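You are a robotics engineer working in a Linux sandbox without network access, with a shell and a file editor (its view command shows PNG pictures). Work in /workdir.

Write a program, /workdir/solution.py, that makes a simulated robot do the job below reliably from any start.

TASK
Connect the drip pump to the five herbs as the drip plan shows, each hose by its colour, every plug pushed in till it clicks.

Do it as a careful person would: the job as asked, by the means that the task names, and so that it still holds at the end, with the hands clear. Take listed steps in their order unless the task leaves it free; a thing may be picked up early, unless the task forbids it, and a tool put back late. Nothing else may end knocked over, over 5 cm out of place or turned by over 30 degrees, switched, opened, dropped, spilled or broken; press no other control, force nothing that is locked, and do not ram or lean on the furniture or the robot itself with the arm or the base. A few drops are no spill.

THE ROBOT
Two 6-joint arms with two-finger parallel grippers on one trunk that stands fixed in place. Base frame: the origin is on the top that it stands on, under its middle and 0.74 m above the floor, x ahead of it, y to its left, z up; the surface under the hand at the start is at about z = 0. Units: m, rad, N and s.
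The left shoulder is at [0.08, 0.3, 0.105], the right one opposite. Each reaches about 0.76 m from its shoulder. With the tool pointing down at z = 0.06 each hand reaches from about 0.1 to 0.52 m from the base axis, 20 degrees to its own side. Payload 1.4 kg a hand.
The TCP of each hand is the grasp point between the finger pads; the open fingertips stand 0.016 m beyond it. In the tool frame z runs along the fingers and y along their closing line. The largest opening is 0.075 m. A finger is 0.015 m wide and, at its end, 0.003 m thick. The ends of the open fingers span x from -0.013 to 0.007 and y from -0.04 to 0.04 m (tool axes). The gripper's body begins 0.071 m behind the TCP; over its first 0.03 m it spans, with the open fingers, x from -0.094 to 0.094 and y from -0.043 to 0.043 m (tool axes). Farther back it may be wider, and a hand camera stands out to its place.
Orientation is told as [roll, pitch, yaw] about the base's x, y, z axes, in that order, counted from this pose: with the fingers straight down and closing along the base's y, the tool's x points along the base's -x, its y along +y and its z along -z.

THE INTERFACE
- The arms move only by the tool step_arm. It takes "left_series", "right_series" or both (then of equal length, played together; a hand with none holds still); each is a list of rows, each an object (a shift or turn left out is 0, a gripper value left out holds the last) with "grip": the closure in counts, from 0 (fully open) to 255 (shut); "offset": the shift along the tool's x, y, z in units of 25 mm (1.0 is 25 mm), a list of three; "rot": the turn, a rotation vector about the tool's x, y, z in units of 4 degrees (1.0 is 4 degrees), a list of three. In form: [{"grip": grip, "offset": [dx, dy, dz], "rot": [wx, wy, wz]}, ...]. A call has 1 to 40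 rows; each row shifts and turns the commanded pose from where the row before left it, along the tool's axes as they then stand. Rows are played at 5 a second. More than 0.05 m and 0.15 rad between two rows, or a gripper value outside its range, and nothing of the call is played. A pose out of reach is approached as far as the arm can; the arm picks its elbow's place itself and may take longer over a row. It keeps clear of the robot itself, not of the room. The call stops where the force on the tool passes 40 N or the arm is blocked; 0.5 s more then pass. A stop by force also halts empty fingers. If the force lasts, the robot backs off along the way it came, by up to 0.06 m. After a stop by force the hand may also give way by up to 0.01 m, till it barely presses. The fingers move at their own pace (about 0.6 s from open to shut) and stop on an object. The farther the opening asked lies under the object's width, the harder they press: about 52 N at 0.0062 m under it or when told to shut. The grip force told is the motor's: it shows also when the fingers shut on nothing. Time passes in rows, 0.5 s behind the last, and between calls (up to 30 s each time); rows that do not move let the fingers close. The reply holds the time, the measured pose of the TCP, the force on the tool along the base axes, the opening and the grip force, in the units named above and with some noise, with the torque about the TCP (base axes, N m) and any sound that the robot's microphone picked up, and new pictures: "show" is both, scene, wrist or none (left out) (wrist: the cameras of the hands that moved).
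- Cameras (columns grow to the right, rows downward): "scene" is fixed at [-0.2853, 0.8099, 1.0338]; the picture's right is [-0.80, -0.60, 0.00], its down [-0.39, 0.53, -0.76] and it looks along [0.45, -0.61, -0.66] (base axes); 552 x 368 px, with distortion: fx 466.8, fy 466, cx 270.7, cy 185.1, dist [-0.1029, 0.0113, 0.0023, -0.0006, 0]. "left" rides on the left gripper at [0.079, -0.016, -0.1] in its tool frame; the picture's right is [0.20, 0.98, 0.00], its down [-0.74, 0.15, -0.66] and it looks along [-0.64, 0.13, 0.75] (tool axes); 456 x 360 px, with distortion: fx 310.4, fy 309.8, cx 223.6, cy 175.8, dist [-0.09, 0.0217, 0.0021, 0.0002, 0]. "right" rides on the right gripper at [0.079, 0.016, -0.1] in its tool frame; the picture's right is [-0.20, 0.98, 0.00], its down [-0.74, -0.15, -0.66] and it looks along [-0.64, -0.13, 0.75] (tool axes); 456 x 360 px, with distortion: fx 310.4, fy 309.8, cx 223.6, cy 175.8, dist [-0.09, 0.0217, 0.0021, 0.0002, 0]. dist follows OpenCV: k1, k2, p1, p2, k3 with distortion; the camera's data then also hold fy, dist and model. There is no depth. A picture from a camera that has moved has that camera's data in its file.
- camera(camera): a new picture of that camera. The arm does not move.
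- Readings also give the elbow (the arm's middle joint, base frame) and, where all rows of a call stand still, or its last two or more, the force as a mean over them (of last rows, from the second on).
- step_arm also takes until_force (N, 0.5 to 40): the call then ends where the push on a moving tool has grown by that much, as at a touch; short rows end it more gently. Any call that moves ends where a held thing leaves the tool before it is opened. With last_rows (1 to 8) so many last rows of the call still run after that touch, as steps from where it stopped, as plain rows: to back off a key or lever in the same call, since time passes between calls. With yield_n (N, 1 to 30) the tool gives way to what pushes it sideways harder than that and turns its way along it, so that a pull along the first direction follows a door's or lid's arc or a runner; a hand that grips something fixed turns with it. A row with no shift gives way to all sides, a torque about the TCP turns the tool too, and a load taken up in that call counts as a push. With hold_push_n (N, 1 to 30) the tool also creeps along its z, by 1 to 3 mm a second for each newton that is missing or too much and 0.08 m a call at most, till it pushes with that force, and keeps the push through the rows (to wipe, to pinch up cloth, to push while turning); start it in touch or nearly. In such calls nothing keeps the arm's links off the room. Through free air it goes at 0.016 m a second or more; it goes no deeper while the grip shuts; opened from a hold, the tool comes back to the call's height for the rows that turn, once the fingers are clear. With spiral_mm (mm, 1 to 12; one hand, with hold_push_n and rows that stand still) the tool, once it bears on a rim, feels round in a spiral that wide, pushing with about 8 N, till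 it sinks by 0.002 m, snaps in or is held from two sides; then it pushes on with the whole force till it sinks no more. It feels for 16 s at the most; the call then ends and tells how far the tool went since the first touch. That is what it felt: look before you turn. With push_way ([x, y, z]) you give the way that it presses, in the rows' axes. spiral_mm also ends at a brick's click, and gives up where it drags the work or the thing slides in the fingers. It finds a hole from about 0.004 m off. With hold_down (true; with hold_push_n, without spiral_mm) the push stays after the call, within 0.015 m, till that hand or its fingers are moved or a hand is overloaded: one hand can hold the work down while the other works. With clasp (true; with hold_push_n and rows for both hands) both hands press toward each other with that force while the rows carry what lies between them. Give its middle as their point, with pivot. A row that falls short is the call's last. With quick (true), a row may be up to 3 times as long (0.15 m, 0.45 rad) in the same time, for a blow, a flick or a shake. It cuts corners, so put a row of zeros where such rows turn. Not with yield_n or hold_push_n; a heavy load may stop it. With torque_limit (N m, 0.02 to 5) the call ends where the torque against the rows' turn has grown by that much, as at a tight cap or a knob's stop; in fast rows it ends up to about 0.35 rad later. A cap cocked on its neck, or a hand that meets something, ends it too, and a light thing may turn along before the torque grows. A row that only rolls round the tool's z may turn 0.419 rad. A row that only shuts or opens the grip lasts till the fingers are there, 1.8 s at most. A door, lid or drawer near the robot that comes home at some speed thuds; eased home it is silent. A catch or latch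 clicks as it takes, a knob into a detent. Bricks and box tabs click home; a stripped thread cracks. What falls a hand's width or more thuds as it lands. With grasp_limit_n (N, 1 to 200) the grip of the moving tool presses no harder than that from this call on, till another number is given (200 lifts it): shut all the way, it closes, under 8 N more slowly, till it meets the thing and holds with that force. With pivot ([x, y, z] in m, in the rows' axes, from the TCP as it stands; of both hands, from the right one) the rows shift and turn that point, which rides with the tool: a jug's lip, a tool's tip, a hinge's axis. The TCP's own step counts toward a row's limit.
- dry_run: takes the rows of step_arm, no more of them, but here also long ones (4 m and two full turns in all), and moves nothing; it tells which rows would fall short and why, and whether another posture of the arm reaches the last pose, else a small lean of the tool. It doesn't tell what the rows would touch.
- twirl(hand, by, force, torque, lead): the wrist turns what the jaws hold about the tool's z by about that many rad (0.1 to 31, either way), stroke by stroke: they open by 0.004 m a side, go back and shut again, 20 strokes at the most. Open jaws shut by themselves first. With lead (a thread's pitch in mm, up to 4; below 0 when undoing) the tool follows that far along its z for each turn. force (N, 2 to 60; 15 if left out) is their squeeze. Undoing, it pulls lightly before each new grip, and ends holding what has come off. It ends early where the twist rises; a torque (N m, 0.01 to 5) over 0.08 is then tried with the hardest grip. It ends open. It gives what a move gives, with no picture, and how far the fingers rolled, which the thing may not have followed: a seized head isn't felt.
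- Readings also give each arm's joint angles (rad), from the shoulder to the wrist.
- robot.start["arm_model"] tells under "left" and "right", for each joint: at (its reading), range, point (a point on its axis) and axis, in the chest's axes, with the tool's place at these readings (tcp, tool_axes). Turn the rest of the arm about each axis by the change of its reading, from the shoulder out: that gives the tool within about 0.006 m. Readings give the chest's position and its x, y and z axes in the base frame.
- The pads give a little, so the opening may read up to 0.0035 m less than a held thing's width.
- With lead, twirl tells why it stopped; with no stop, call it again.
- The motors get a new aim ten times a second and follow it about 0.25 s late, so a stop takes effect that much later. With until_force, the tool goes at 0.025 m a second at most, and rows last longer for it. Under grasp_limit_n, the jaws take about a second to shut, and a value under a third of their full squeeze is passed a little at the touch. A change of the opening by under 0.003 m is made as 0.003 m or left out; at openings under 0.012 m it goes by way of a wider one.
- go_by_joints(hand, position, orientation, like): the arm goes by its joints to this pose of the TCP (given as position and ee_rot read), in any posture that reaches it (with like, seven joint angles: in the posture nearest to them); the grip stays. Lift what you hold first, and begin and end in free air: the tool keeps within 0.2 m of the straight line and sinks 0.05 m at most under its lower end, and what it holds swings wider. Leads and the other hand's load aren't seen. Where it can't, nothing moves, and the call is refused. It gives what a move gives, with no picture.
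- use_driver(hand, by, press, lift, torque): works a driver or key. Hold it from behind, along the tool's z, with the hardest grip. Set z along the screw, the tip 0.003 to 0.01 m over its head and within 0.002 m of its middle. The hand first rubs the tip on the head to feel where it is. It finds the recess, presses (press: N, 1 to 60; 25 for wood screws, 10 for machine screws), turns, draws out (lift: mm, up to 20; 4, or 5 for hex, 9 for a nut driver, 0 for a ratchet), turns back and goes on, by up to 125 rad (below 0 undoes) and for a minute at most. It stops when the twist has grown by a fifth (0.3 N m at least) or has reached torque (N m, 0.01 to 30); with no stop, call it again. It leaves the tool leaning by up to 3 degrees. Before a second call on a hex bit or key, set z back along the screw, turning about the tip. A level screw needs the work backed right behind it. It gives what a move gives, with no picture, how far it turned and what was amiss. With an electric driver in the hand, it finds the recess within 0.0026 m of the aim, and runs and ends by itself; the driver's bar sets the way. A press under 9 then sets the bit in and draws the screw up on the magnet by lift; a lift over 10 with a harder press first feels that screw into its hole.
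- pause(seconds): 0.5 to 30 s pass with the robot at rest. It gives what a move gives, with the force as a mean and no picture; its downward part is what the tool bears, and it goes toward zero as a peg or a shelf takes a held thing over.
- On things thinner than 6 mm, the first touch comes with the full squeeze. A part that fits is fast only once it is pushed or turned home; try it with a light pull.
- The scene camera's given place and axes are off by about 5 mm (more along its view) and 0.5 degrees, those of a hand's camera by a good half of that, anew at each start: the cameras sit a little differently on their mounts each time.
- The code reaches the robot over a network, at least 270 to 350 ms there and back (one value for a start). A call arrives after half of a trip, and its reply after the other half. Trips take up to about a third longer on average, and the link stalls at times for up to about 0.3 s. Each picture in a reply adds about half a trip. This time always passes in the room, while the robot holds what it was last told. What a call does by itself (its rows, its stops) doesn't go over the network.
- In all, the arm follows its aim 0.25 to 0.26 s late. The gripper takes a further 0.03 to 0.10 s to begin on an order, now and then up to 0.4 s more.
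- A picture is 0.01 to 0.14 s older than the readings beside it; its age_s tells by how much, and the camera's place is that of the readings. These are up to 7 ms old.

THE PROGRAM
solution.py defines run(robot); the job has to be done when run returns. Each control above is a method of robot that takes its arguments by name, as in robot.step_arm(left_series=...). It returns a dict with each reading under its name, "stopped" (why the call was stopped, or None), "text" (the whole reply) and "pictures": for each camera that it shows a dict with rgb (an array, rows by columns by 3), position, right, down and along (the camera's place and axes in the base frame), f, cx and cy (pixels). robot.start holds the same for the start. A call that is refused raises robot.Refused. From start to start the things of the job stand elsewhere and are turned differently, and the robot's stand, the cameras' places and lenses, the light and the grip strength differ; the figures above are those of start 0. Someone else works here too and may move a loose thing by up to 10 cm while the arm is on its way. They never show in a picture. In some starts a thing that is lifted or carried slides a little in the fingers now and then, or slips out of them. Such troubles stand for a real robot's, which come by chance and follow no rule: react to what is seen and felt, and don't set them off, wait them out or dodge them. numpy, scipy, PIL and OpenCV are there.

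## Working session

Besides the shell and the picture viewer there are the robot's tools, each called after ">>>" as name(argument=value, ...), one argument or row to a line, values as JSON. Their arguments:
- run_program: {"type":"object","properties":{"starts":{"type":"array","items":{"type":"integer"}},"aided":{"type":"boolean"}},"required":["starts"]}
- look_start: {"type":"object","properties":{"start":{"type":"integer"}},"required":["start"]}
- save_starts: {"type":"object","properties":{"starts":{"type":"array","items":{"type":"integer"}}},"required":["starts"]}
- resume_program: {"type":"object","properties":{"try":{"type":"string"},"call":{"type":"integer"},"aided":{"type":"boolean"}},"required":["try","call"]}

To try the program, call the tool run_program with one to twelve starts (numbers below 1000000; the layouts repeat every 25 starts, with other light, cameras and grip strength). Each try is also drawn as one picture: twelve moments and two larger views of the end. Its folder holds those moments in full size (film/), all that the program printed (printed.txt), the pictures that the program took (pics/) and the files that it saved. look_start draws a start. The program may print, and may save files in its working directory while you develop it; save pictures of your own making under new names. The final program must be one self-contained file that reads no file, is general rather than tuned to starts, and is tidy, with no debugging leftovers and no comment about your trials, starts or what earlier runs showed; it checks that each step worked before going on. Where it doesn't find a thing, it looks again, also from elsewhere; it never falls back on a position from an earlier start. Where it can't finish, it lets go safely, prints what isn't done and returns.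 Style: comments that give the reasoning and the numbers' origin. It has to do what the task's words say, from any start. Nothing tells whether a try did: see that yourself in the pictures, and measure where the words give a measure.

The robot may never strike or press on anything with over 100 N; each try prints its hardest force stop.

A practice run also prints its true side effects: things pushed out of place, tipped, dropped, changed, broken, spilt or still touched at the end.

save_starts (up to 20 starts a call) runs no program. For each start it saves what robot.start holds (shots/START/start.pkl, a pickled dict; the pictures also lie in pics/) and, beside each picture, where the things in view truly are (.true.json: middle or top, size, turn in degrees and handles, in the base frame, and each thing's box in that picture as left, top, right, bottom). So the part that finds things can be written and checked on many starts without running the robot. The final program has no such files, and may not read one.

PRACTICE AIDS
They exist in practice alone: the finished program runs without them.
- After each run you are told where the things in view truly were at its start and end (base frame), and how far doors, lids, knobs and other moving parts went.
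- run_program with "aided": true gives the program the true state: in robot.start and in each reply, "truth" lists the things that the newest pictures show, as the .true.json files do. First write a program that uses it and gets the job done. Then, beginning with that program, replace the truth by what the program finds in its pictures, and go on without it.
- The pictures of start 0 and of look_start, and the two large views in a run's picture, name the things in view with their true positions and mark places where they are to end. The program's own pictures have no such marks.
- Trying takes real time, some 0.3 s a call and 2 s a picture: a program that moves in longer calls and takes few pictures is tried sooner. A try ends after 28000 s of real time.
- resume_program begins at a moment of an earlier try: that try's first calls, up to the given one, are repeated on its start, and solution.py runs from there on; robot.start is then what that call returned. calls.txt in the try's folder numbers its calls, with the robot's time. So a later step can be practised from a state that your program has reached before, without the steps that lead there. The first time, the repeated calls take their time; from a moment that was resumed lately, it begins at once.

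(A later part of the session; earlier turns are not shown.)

>>> run_program(
  starts=[0,2,4,5,7,8,14,15,21,23],
  aided=true,
)

```text
start 0: the program ran to its end; ended at 1467 s after 646 calls; force stops 4, the hardest at 49 N; side effects: none; picture: runs/023_start0/film.png
truly, at the start (base frame, m): blue hose middle [0.397, -0.14, 0.004]; blue plug middle [0.401, -0.375, 0.008], turned 39.0 degrees; yellow hose middle [0.17, 0.051, 0.004]; yellow plug middle [0.205, 0.283, 0.008], turned 23.0 degrees; yellow plug middle [0.136, -0.181, 0.008], turned 41.0 degrees; red hose middle [0.372, -0.038, 0.004]; red plug middle [0.364, 0.196, 0.008], turned 111.0 degrees; red plug middle [0.381, -0.272, 0.008], turned 20.0 degrees; white hose middle [0.224, -0.104, 0.004]; white plug middle [0.238, 0.13, 0.008], turned 12.0 degrees; white plug middle [0.211, -0.339, 0.008], turned 6.0 degrees; green hose middle [0.32, -0.032, 0.004]; green plug middle [0.305, 0.202, 0.008], turned 11.0 degrees; green plug middle [0.333, -0.267, 0.008], turned 15.0 degrees
truly, at the end (base frame, m): blue hose middle [0.324, 0.217, 0.024]; blue plug middle [0.419, 0.379, 0.05], turned -16.0 degrees; blue plug middle [0.419, 0.08, 0.049], turned 151.0 degrees; yellow hose middle [0.153, 0.048, 0.004]; yellow plug middle [0.198, 0.279, 0.008], turned -8.0 degrees; yellow plug middle [0.105, -0.181, 0.008], turned -11.0 degrees; red hose middle [0.309, 0.03, 0.02]; red plug middle [0.267, 0.227, 0.01], turned -168.0 degrees; red plug middle [0.419, -0.001, 0.05], turned 93.0 degrees; white hose middle [0.326, 0.041, 0.035]; white plug middle [0.418, 0.181, 0.05], turned -92.0 degrees; white plug middle [0.419, -0.04, 0.05], turned -90.0 degrees; green hose middle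 [0.307, -0.172, 0.024]; green plug middle [0.419, -0.08, 0.05], turned 54.0 degrees; green plug middle [0.418, -0.28, 0.05], turned 176.0 degrees
clicked [] seated [] t 1467

start 2: the program ran to its end; ended at 1199 s after 462 calls; force stops 1, the hardest at 52 N; side effects: none; picture: runs/023_start2/film.png
truly, at the start (base frame, m): blue hose middle [0.381, 0.121, 0.004]; blue plug middle [0.346, 0.353, 0.008], turned 40.0 degrees; blue plug middle [0.422, -0.11, 0.008], turned 56.0 degrees; yellow hose middle [0.159, -0.002, 0.004]; yellow plug middle [0.149, -0.236, 0.008], turned 47.0 degrees; red hose middle [0.324, -0.058, 0.011]; red plug middle [0.304, -0.29, 0.01], turned -20.0 degrees; white hose middle [0.302, 0.01, 0.007]; white plug middle [0.256, 0.24, 0.008], turned 5.0 degrees; white plug middle [0.371, -0.214, 0.008], turned -158.0 degrees; green hose middle [0.299, 0.022, 0.004]; green plug middle [0.32, 0.255, 0.008], turned 17.0 degrees
truly, at the end (base frame, m): blue hose middle [0.322, 0.228, 0.03]; blue plug middle [0.418, 0.38, 0.05], turned -10.0 degrees; blue plug middle [0.419, 0.08, 0.05], turned -141.0 degrees; yellow hose middle [0.306, -0.071, 0.041]; yellow plug middle [0.419, 0.04, 0.05], turned -85.0 degrees; yellow plug middle [0.419, -0.18, 0.05], turned 171.0 degrees; red hose middle [0.275, 0.08, 0.016]; red plug middle [0.419, 0.0, 0.05], turned -89.0 degrees; white hose middle [0.308, 0.056, 0.044]; white plug middle [0.419, 0.18, 0.05], turned -89.0 degrees; white plug middle [0.419, -0.04, 0.049], turned -89.0 degrees; green hose middle [0.325, -0.134, 0.031]; green plug middle [0.418, -0.079, 0.05], turned -95.0 degrees; green plug middle [0.418, -0.279, 0.05], turned -165.0 degrees
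clicked [0, 1, 2, 3, 4, 5, 7, 8, 9] seated [0, 1, 2, 3, 4, 5, 7, 8, 9] t 1199

start 4: the program ran to its end; ended at 1062 s after 408 calls; force stops 0; side effects: none; picture: runs/023_start4/film.png
truly, at the start (base frame, m): blue hose middle [0.309, -0.167, 0.006]; blue plug middle [0.188, 0.025, 0.013], turned 25.0 degrees; blue plug middle [0.35, -0.391, 0.008], turned 124.0 degrees; yellow hose middle [0.182, 0.065, 0.004]; yellow plug middle [0.172, 0.299, 0.008], turned 65.0 degrees; yellow plug middle [0.187, -0.17, 0.008], turned 97.0 degrees; red hose middle [0.374, 0.001, 0.004]; red plug middle [0.384, 0.235, 0.008], turned 108.0 degrees; red plug middle [0.365, -0.234, 0.008], turned 17.0 degrees; white hose middle [0.208, -0.089, 0.004]; white plug middle [0.198, -0.324, 0.008], turned 13.0 degrees; green hose middle [0.268, -0.091, 0.004]; green plug middle [0.277, -0.323, 0.008], turned 94.0 degrees
truly, at the end (base frame, m): blue hose middle [0.326, -0.036, 0.034]; blue plug middle [0.249, 0.103, 0.009], turned 15.0 degrees; blue plug middle [0.419, 0.03, 0.05], turned -92.0 degrees; yellow hose middle [0.308, -0.12, 0.03]; yellow plug middle [0.419, -0.01, 0.05], turned -100.0 degrees; yellow plug middle [0.419, -0.23, 0.05], turned -124.0 degrees; red hose middle [0.348, 0.052, 0.036]; red plug middle [0.419, 0.229, 0.05], turned 43.0 degrees; red plug middle [0.419, -0.051, 0.049], turned 161.0 degrees; white hose middle [0.309, 0.023, 0.027]; white plug middle [0.419, 0.13, 0.05], turned 33.0 degrees; white plug middle [0.419, -0.09, 0.05], turned 9.0 degrees; green hose middle [0.323, -0.195, 0.025]; green plug middle [0.419, -0.13, 0.05], turned -41.0 degrees; green plug middle [0.418, -0.33, 0.05], turned -151.0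 degrees
clicked [0, 1, 2, 3, 4, 6, 7, 8, 9] seated [0, 1, 2, 3, 4, 6, 7, 8, 9] t 1062

start 5: the program ran to its end; ended at 1070 s after 416 calls; force stops 1, the hardest at 43 N; side effects: none; picture: runs/023_start5/film.png
truly, at the start (base frame, m): blue hose middle [0.323, 0.145, 0.004]; blue plug middle [0.318, 0.379, 0.008], turned 39.0 degrees; blue plug middle [0.328, -0.09, 0.008], turned 74.0 degrees; yellow hose middle [0.16, 0.091, 0.004]; yellow plug middle [0.179, 0.325, 0.008], turned 27.0 degrees; yellow plug middle [0.141, -0.143, 0.008], turned 45.0 degrees; red hose middle [0.375, 0.06, 0.004]; red plug middle [0.367, 0.294, 0.008], turned 59.0 degrees; red plug middle [0.384, -0.175, 0.008], turned 57.0 degrees; white hose middle [0.229, -0.031, 0.004]; white plug middle [0.24, 0.204, 0.008], turned 12.0 degrees; white plug middle [0.218, -0.265, 0.008], turned 7.0 degrees; green hose middle [0.304, -0.04, 0.006]; green plug middle [0.35, 0.19, 0.008], turned -102.0 degrees; green plug middle [0.277, -0.273, 0.008], turned 161.0 degrees
truly, at the end (base frame, m): blue hose middle [0.323, 0.278, 0.029]; blue plug middle [0.419, 0.43, 0.05], turned 0.0 degrees; blue plug middle [0.419, 0.13, 0.05], turned -122.0 degrees; yellow hose middle [0.309, -0.019, 0.027]; yellow plug middle [0.419, 0.09, 0.05], turned 38.0 degrees; yellow plug middle [0.419, -0.13, 0.05], turned -163.0 degrees; red hose middle [0.311, 0.164, 0.018]; red plug middle [0.419, 0.329, 0.05], turned -47.0 degrees; red plug middle [0.344, -0.027, 0.016], turned -19.0 degrees; white hose middle [0.309, 0.118, 0.025]; white plug middle [0.419, 0.23, 0.05], turned -17.0 degrees; white plug middle [0.419, 0.01, 0.049], turned -162.0 degrees; green hose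 middle [0.314, -0.115, 0.028]; green plug middle [0.419, -0.03, 0.05], turned -4.0 degrees; green plug middle [0.418, -0.23, 0.05], turned -94.0 degrees
clicked [0, 1, 2, 3, 4, 5, 6, 7, 8, 9] seated [0, 1, 2, 3, 4, 5, 6, 7, 8, 9] t 1069

start 7: the program ran to its end; ended at 1123 s after 425 calls; force stops 2, the hardest at 52 N; side effects: none; picture: runs/023_start7/film.png
truly, at the start (base frame, m): blue hose middle [0.362, 0.056, 0.004]; blue plug middle [0.345, 0.289, 0.008], turned 40.0 degrees; blue plug middle [0.415, -0.172, 0.008], turned 117.0 degrees; yellow hose middle [0.171, 0.084, 0.004]; yellow plug middle [0.194, 0.317, 0.008], turned 26.0 degrees; yellow plug middle [0.149, -0.15, 0.008], turned 44.0 degrees; red hose middle [0.391, -0.055, 0.007]; red plug middle [0.417, 0.178, 0.008], turned -7.0 degrees; red plug middle [0.357, -0.287, 0.008], turned 172.0 degrees; white hose middle [0.259, -0.078, 0.004]; white plug middle [0.216, 0.153, 0.008], turned 48.0 degrees; white plug middle [0.303, -0.308, 0.008], turned 45.0 degrees; green hose middle [0.279, -0.009, 0.004]; green plug middle [0.244, 0.223, 0.008], turned 42.0 degrees; green plug middle [0.335, -0.236, 0.008], turned 101.0 degrees
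truly, at the end (base frame, m): blue hose middle [0.324, 0.229, 0.025]; blue plug middle [0.419, 0.38, 0.05], turned -21.0 degrees; blue plug middle [0.419, 0.08, 0.049], turned -95.0 degrees; yellow hose middle [0.308, -0.07, 0.031]; yellow plug middle [0.419, 0.04, 0.049], turned -2.0 degrees; yellow plug middle [0.419, -0.18, 0.05], turned -115.0 degrees; red hose middle [0.325, 0.139, 0.023]; red plug middle [0.419, 0.28, 0.05], turned 115.0 degrees; red plug middle [0.418, 0.0, 0.05], turned 24.0 degrees; white hose middle [0.324, 0.046, 0.034]; white plug middle [0.419, 0.18, 0.05], turned -141.0 degrees; white plug middle [0.418, -0.04, 0.049], turned -84.0 degrees; green hose middle [0.305, -0.181, 0.026]; green plug middle [0.419, -0.08, 0.05], turned 0.0 degrees; green plug middle [0.419, -0.28, 0.05], turned 179.0 degrees
clicked [0, 1, 2, 3, 4, 5, 6, 7, 8, 9] seated [0, 1, 2, 3, 4, 5, 6, 7, 8, 9] t 1123

start 8: the program ran to its end; ended at 1069 s after 390 calls; force stops 0; side effects: none; picture: runs/023_start8/film.png
truly, at the start (base frame, m): blue hose middle [0.354, -0.098, 0.004]; blue plug middle [0.361, 0.136, 0.008], turned 34.0 degrees; blue plug middle [0.346, -0.333, 0.008], turned 37.0 degrees; yellow hose middle [0.238, 0.147, 0.004]; yellow plug middle [0.297, 0.374, 0.008], turned 28.0 degrees; yellow plug middle [0.182, -0.08, 0.008], turned 122.0 degrees; red hose middle [0.405, 0.005, 0.004]; red plug middle [0.405, 0.24, 0.008], turned 109.0 degrees; red plug middle [0.406, -0.229, 0.008], turned 18.0 degrees; white hose middle [0.259, -0.13, 0.006]; white plug middle [0.342, 0.084, 0.008], turned -64.0 degrees; white plug middle [0.243, -0.361, 0.008], turned 170.0 degrees; green hose middle [0.27, -0.008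, 0.005]; green plug middle [0.232, 0.223, 0.009], turned -107.0 degrees; green plug middle [0.3, -0.241, 0.008], turned 26.0 degrees
truly, at the end (base frame, m): blue hose middle [0.326, 0.223, 0.03]; blue plug middle [0.419, 0.38, 0.05], turned -34.0 degrees; blue plug middle [0.418, 0.08, 0.05], turned -92.0 degrees; yellow hose middle [0.307, -0.071, 0.029]; yellow plug middle [0.418, 0.04, 0.049], turned -24.0 degrees; yellow plug middle [0.419, -0.18, 0.05], turned 141.0 degrees; red hose middle [0.327, 0.146, 0.028]; red plug middle [0.419, 0.28, 0.05], turned 89.0 degrees; red plug middle [0.419, 0.0, 0.05], turned 90.0 degrees; white hose middle [0.309, 0.068, 0.025]; white plug middle [0.419, 0.18, 0.05], turned -12.0 degrees; white plug middle [0.419, -0.04, 0.05], turned 158.0 degrees; green hose middle [0.304, -0.181, 0.025]; green plug middle [0.418, -0.08, 0.05], turned -10.0 degrees; green plug middle [0.419, -0.28, 0.05], turned -134.0 degrees
clicked [0, 1, 2, 3, 4, 5, 6, 7, 8, 9] seated [0, 1, 2, 3, 4, 5, 6, 7, 8, 9] t 1069

start 14: the program ran to its end; ended at 1682 s after 642 calls; force stops 6, the hardest at 61 N; side effects: drip red hose was torn off its end; picture: runs/023_start14/film.png
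truly, at the start (base frame, m): blue hose middle [0.294, -0.106, 0.006]; blue plug middle [0.365, -0.327, 0.008], turned 19.0 degrees; yellow hose middle [0.151, -0.083, 0.004]; yellow plug middle [0.138, 0.151, 0.008], turned 61.0 degrees; yellow plug middle [0.166, -0.317, 0.008], turned 148.0 degrees; red hose middle [0.384, 0.026, 0.023]; red plug middle [0.367, 0.25, 0.008], turned 20.0 degrees; red plug middle [0.468, -0.138, 0.123], turned 112.0 degrees; white hose middle [0.203, -0.004, 0.004]; white plug middle [0.252, 0.225, 0.008], turned 8.0 degrees; white plug middle [0.14, -0.23, 0.008], turned -110.0 degrees; green hose middle [0.349, -0.066, 0.006]; green plug middle [0.388, 0.165, 0.008], turned -7.0 degrees; green plug middle [0.277, -0.289, 0.008], turned 157.0 degrees
truly, at the end (base frame, m): blue hose middle [0.222, 0.163, 0.017]; blue plug middle [0.104, 0.348, 0.009], turned -76.0 degrees; blue plug middle [0.419, 0.08, 0.05], turned -87.0 degrees; yellow hose middle [0.307, -0.069, 0.034]; yellow plug middle [0.419, 0.04, 0.05], turned -122.0 degrees; yellow plug middle [0.419, -0.18, 0.05], turned 173.0 degrees; red hose middle [0.375, 0.112, 0.026]; red plug middle [0.417, 0.28, 0.05], turned -90.0 degrees; white hose middle [0.306, 0.072, 0.035]; white plug middle [0.418, 0.18, 0.05], turned -164.0 degrees; white plug middle [0.419, -0.04, 0.05], turned 18.0 degrees; green hose middle [0.304, -0.18, 0.028]; green plug middle [0.419, -0.08, 0.05], turned -89.0 degrees; green plug middle [0.419, -0.28, 0.05], turned -91.0 degrees
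clicked [0, 1, 3, 4, 6, 7, 8, 9] seated [0, 1, 3, 4, 6, 7, 8, 9] t 1682

start 15: the program ran to its end; ended at 1017 s after 411 calls; force stops 1, the hardest at 40 N; side effects: none; picture: runs/023_start15/film.png
truly, at the start (base frame, m): blue hose middle [0.28, -0.251, 0.004]; blue plug middle [0.288, -0.017, 0.008], turned 43.0 degrees; blue plug middle [0.272, -0.486, 0.008], turned 68.0 degrees; yellow hose middle [0.2, 0.023, 0.004]; yellow plug middle [0.224, 0.256, 0.008], turned 37.0 degrees; yellow plug middle [0.178, -0.211, 0.008], turned 65.0 degrees; red hose middle [0.391, -0.195, 0.004]; red plug middle [0.403, 0.039, 0.008], turned 106.0 degrees; red plug middle [0.38, -0.429, 0.008], turned 15.0 degrees; white hose middle [0.254, -0.182, 0.005]; white plug middle [0.245, 0.052, 0.008], turned 5.0 degrees; white plug middle [0.283, -0.415, 0.008], turned -94.0 degrees; green hose middle [0.35, -0.109, 0.004]; green plug middle [0.319, -0.342, 0.008], turned 5.0 degrees
truly, at the end (base frame, m): blue hose middle [0.322, 0.129, 0.031]; blue plug middle [0.419, 0.28, 0.05], turned 42.0 degrees; blue plug middle [0.419, -0.02, 0.05], turned -116.0 degrees; yellow hose middle [0.307, -0.17, 0.031]; yellow plug middle [0.418, -0.06, 0.049], turned -9.0 degrees; yellow plug middle [0.419, -0.28, 0.05], turned -160.0 degrees; red hose middle [0.349, 0.001, 0.038]; red plug middle [0.418, 0.179, 0.05], turned 93.0 degrees; red plug middle [0.419, -0.101, 0.05], turned 93.0 degrees; white hose middle [0.308, -0.034, 0.03]; white plug middle [0.419, 0.08, 0.05], turned -40.0 degrees; white plug middle [0.419, -0.14, 0.05], turned -90.0 degrees; green hose middle [0.322, -0.246, 0.025]; green plug middle [0.419, -0.179, 0.05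], turned 84.0 degrees; green plug middle [0.419, -0.38, 0.05], turned 105.0 degrees
clicked [0, 1, 2, 3, 4, 5, 6, 7, 8, 9] seated [0, 1, 2, 3, 4, 5, 6, 7, 8, 9] t 1017

start 21: the program ran to its end; ended at 966 s after 403 calls; force stops 0; side effects: none; picture: runs/023_start21/film.png
truly, at the start (base frame, m): blue hose middle [0.268, -0.098, 0.004]; blue plug middle [0.265, 0.137, 0.008], turned 43.0 degrees; blue plug middle [0.271, -0.332, 0.008], turned 40.0 degrees; yellow hose middle [0.188, -0.164, 0.004]; yellow plug middle [0.192, 0.071, 0.008], turned 31.0 degrees; red hose middle [0.332, -0.171, 0.006]; red plug middle [0.419, 0.046, 0.008], turned 159.0 degrees; red plug middle [0.275, -0.398, 0.008], turned -9.0 degrees; white hose middle [0.361, 0.012, 0.004]; white plug middle [0.333, 0.245, 0.008], turned 43.0 degrees; white plug middle [0.389, -0.221, 0.008], turned 30.0 degrees; green hose middle [0.406, -0.132, 0.004]; green plug middle [0.406, 0.102, 0.008], turned 58.0 degrees; green plug middle [0.404, -0.367, 0.008], turned 49.0 degrees
truly, at the end (base frame, m): blue hose middle [0.321, 0.128, 0.035]; blue plug middle [0.418, 0.28, 0.05], turned 4.0 degrees; yellow hose middle [0.308, -0.168, 0.033]; yellow plug middle [0.419, -0.28, 0.05], turned 146.0 degrees; red hose middle [0.349, 0.001, 0.04]; red plug middle [0.419, 0.179, 0.05], turned 93.0 degrees; white hose middle [0.312, -0.042, 0.026]; white plug middle [0.418, 0.08, 0.05], turned 92.0 degrees; green hose middle [0.319, -0.244, 0.03]; green plug middle [0.418, -0.379, 0.05], turned -180.0 degrees
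clicked [0, 1, 2, 3, 4, 5, 6, 7, 8, 9] seated [0, 1, 2, 3, 4, 5, 6, 7, 8, 9] t 966

start 23: the program ran to its end; ended at 1078 s after 466 calls; force stops 2, the hardest at 40 N; side effects: none; picture: runs/023_start23/film.png
truly, at the start (base frame, m): blue hose middle [0.4, -0.129, 0.007]; blue plug middle [0.42, 0.104, 0.009], turned -172.0 degrees; blue plug middle [0.35, -0.358, 0.008], turned -19.0 degrees; yellow hose middle [0.183, 0.119, 0.004]; yellow plug middle [0.206, 0.352, 0.008], turned 26.0 degrees; yellow plug middle [0.161, -0.114, 0.008], turned 44.0 degrees; red hose middle [0.404, -0.038, 0.005]; red plug middle [0.385, 0.193, 0.01], turned -19.0 degrees; red plug middle [0.363, -0.265, 0.008], turned 163.0 degrees; white hose middle [0.242, -0.117, 0.004]; white plug middle [0.235, 0.118, 0.008], turned 17.0 degrees; white plug middle [0.249, -0.351, 0.008], turned 11.0 degrees; green hose middle [0.345, -0.073, 0.004]; green plug middle [0.319, 0.159, 0.008], turned 24.0 degrees; green plug middle [0.397, -0.301, 0.008], turned 41.0 degrees
truly, at the end (base frame, m): blue hose middle [0.323, 0.231, 0.03]; blue plug middle [0.419, 0.38, 0.05], turned -115.0 degrees; blue plug middle [0.419, 0.08, 0.05], turned -25.0 degrees; yellow hose middle [0.307, -0.068, 0.031]; yellow plug middle [0.419, 0.04, 0.05], turned 10.0 degrees; yellow plug middle [0.418, -0.18, 0.05], turned -147.0 degrees; red hose middle [0.318, 0.139, 0.031]; red plug middle [0.418, 0.28, 0.05], turned 92.0 degrees; red plug middle [0.419, 0.0, 0.05], turned 89.0 degrees; white hose middle [0.308, 0.069, 0.027]; white plug middle [0.419, 0.18, 0.05], turned 89.0 degrees; white plug middle [0.419, -0.04, 0.049], turned 92.0 degrees; green hose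 middle [0.304, -0.18, 0.026]; green plug middle [0.419, -0.08, 0.05], turned -68.0 degrees; green plug middle [0.418, -0.28, 0.05], turned -163.0 degrees
clicked [0, 1, 2, 3, 4, 5, 6, 7, 8, 9] seated [0, 1, 2, 3, 4, 5, 6, 7, 8, 9] t 1078
```

```bash
cd /workdir && cat > dev/stats.sh <<'EOF'
#!/bin/sh
# usage: stats.sh RUN : troubles, spirals and pushes of a batch
cd /workdir/runs
cat $1_*/dbg.txt | grep -E "^(Trying|The |Letting|Not )" | sed -E 's/(red|green|blue|yellow|white) //; s/(left|right) //g; s/row [0-9]+//' | cut -c1-110 | sort | uniq -c | sort -rn
echo spirals; cat $1_*/dbg.txt | grep "^   spiral" | awk '{k=$2; if(index($0,"snap"))k=k" snap"; c[k]++} END{for(k in c)print k,c[k]}'
echo pushes; for f in $1_*/dbg.txt; do awk -v f=$f '/spiral/{ph="1:"} /regrasp/{ph="2:"} /^     F/{ if(index($0,"snap") && !d && $2!=2){printf "%s%s%s ",ph,$2,($3=="rock"?"r":""); d=1} } /spiral|regrasp/{d=0; if(index($0,"snap")){printf "S ";d=1}} END{print " " f}' $f; done
EOF
chmod +x dev/stats.sh; dev/stats.sh 023; grep -h "check" runs/023_start0/dbg.txt runs/023_start5/dbg.txt runs/023_start8/dbg.txt | cut -c1-130
```

```text
     12 Trying again: the plug is not where it was seen.
     10 Trying again: the hose cannot be reached.
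     10 Trying again: the fingers did not close on the plug alone.
      4 Trying again: the plug does not lie where it can be taken like this.
      4 Trying again: the fingers missed the hose.
      2 Trying again: the plug does not find its hole.
      2 Trying again: the arm stopped: stopped in  (hand): the force on the tool passed its limit at 52 N (the reading
      2 Trying again: the arm stopped: stopped in  (hand): the force on the tool passed its limit at 49 N (the reading
      2 Trying again: the arm stopped: stopped in  (hand): the force on the tool passed its limit at 48 N (the reading
      1 Trying again: the plug sits badly in the fingers.
      1 Trying again: the plug has slipped from the fingers.
      1 Trying again: the plug has dropped out of its socket.
      1 Trying again: the arm stopped: stopped in  (hand): the held thing the tool; the commanded pose is now the meas
      1 Trying again: the arm stopped: stopped in  (hand): the force on the tool passed its limit at 61 N (the reading
      1 Trying again: the arm stopped: stopped in  (hand): the force on the tool passed its limit at 55 N (the reading
      1 Trying again: the arm stopped: stopped in  (hand): the force on the tool passed its limit at 51 N (the reading
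      1 Trying again: the arm stopped: stopped in  (hand): the force on the tool passed its limit at 46 N (the reading
      1 Trying again: the arm stopped: stopped in  (hand): the force on the tool passed its limit at 44 N (the reading
      1 Trying again: the arm stopped: stopped in  (hand): the force on the tool passed its limit at 43 N (the reading
      1 The hand could not be lifted: the arm stopped: stopped in  (hand): the force on the tool passed its limit at 5
      1 The arm's aim stays as it is: it found no way there; nothing moved
spirals
sank 49
None 43
stopped 5
sank snap 22
pushes
2:26r 1:21 S 1:21r 1:21 2:22r 1:16r  023_start0/dbg.txt
S 2:17r 2:17r 1:21 1:21r S 1:16r 1:16r  023_start14/dbg.txt
2:17r 2:17r 1:21r 2:26 1:21r 1:21r 1:21 1:21r 1:21r 1:16  023_start15/dbg.txt
1:21r 1:16r 1:16r 1:21 S 1:21r 2:17 1:21r 1:21  023_start2/dbg.txt
2:22r 1:16 2:17r 2:26 1:21 S S 1:21 2:22r 1:21r  023_start21/dbg.txt
S 1:21 1:21r 1:16r 2:17r 2:22r S S 1:21 1:16  023_start23/dbg.txt
S 1:21 1:16r 1:21r 2:17r 1:16r 1:16r S 1:21r  023_start4/dbg.txt
S 1:21r S 1:21r 2:22r 1:21r 1:21 S 1:21r 1:16  023_start5/dbg.txt
S 1:16r S 1:16r S 1:16r 2:26 S 1:21r S  023_start7/dbg.txt
S 1:16r 2:22r 2:17r 1:21r 1:16r 1:16r S 1:21r S  023_start8/dbg.txt
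  check 9 green [ 399. -286.   50.] yaw -1 pitch -0.0 q 0.00 out 2.5 share 0.00 ERR [-3. -6. -0.] pitch -1.0
  check 4 green [401. -86.  50.] yaw -1 pitch -0.0 q 0.00 out 2.5 share 0.00 ERR [-2. -6. -0.] pitch -1.0
  check 4 green [401. -86.  50.] yaw -1 pitch -0.0 q 0.00 out 2.5 share 0.00 ERR [-2. -6. -0.] pitch -1.0
  check 3 white [401. -46.  50.] yaw -1 pitch -0.0 q 0.00 out 2.5 share 0.00 ERR [-2. -6. -0.] pitch 1.0
  check 3 white [401. -46.  50.] yaw -1 pitch -0.0 q 0.00 out 2.5 share 0.00 ERR [-2. -6. -0.] pitch 1.0
  check 2 red [401.  -6.  50.] yaw -1 pitch -0.0 q 0.00 out 2.5 share 0.00 ERR [-1. -5. -0.] pitch -0.0
  check 2 red [401.  -6.  50.] yaw -1 pitch -0.0 q 0.00 out 2.5 share 0.00 ERR [-1. -5. -0.] pitch -0.0
  check 0 blue [402.  74.  50.] yaw -1 pitch -0.0 q 0.00 out 2.5 share 0.00 ERR [-1. -6.  1.] pitch -2.0
  check 0 blue [402.  74.  50.] yaw -1 pitch -0.0 q 0.00 out 2.5 share 0.00 ERR [-1. -6.  1.] pitch -2.0
  check 7 white [403. 174.  50.] yaw -1 pitch -0.0 q 0.00 out 2.5 share 0.00 ERR [ 1. -7. -0.] pitch -0.0
  check 5 blue [405. 374.  50.] yaw -1 pitch -0.0 q 0.00 out 2.5 share 0.00 ERR [  2. 294.   1.] pitch -2.0
  check 4 green [413. -28.  50.] yaw 0 pitch 0.1 q 0.21 out -3.0 share 0.01 ERR [ 16. -67.  13.] pitch 18.1
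  check 4 green [408. -29.  50.] yaw 0 pitch 0.0 q 0.19 out 1.5 share 0.00 ERR [ 11. -68.  13.] pitch 18.0
  check 9 green [ 408. -228.   50.] yaw 0 pitch -0.3 q 0.59 out 1.1 share 0.91 ERR [ 1.  2. -0.] pitch -1.3
  check 8 yellow [ 410. -129.   50.] yaw -1 pitch -0.4 q 0.67 out -0.9 share 0.96 ERR [2. 1. 0.] pitch -1.4
  check 4 green [410. -29.  50.] yaw -0 pitch -0.3 q 0.62 out -0.5 share 0.94 ERR [1. 1. 0.] pitch -1.3
  check 3 white [410.  11.  50.] yaw 0 pitch -0.4 q 0.71 out -0.7 share 0.86 ERR [2. 1. 1.] pitch -2.4
  check 2 red [406.  52.  50.] yaw -1 pitch 0.3 q 0.34 out 3.4 share 0.00 ERR [73. 79. 34.] pitch 8.3
  check 1 yellow [412.  91.  50.] yaw 0 pitch -0.1 q 0.67 out -1.9 share 0.95 ERR [3. 1. 0.] pitch -1.1
  check 0 blue [411. 131.  50.] yaw -1 pitch -0.4 q 0.70 out -1.2 share 0.94 ERR [2. 1. 0.] pitch -1.4
  check 7 white [412. 231.  50.] yaw 0 pitch -0.0 q 0.70 out -2.1 share 0.69 ERR [3. 1. 0.] pitch -1.0
  check 6 red [411. 330.  50.] yaw 1 pitch -1.3 q 0.58 out -1.4 share 0.96 ERR [ 3.  1. -0.] pitch -2.3
  check 5 blue [411. 431.  50.] yaw 1 pitch -0.4 q 0.61 out -1.4 share 0.91 ERR [3. 1. 0.] pitch -1.4
  check 9 green [ 420. -285.   50.] yaw -0 pitch -0.3 q 0.58 out -0.6 share 0.93 ERR [-1. -5.  0.] pitch -1.3
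  check 8 yellow [ 421. -186.   50.] yaw -0 pitch -0.2 q 0.68 out -1.2 share 0.96 ERR [ 1. -6.  0.] pitch -1.2
  check 4 green [421. -86.  50.] yaw -0 pitch -0.7 q 0.63 out 0.1 share 0.95 ERR [ 1. -6. -0.] pitch -1.7
  check 3 white [422. -46.  50.] yaw -1 pitch 0.1 q 0.71 out -1.1 share 0.77 ERR [ 2. -6.  0.] pitch -0.9
  check 2 red [423.  -5.  50.] yaw -1 pitch -0.1 q 0.61 out -1.5 share 0.94 ERR [ 3. -5.  0.] pitch -1.1
  check 1 yellow [422.  34.  50.] yaw -0 pitch -0.5 q 0.70 out -0.4 share 0.96 ERR [ 3. -6.  1.] pitch -2.5
  check 0 blue [423.  75.  50.] yaw -1 pitch -0.0 q 0.66 out -0.6 share 0.95 ERR [ 3. -6.  0.] pitch -1.0
  check 7 white [425. 176.  50.] yaw -0 pitch 0.1 q 0.71 out -2.1 share 0.80 ERR [ 5. -4.  0.] pitch -0.9
  check 6 red [425. 275.  50.] yaw 0 pitch -1.1 q 0.62 out -0.5 share 0.95 ERR [ 4. -5. -0.] pitch -3.1
  check 5 blue [427. 375.  50.] yaw -1 pitch 0.3 q 0.63 out -1.8 share 0.88 ERR [ 6. -5.  0.] pitch 0.3
```

```bash
cd /workdir && wc -l src/*.py && ls runs | tail -30
```

```text
  102 src/10_head.py
  134 src/20_arm.py
  378 src/30_vision.py
   47 src/35_plan.py
  107 src/40_calib.py
  172 src/50_motion.py
  294 src/60_hand.py
  387 src/80_job.py
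 1621 total
013_start0
014_start0
015_start0
016_start0
017_start0
018_start0
019_start0
019_start1
019_start11
019_start14
019_start3
019_start5
020_start0
021_start0
022_start0
022_start11
022_start14
022_start18
022_start3
022_start5
023_start0
023_start14
023_start15
023_start2
023_start21
023_start23
023_start4
023_start5
023_start7
023_start8
```

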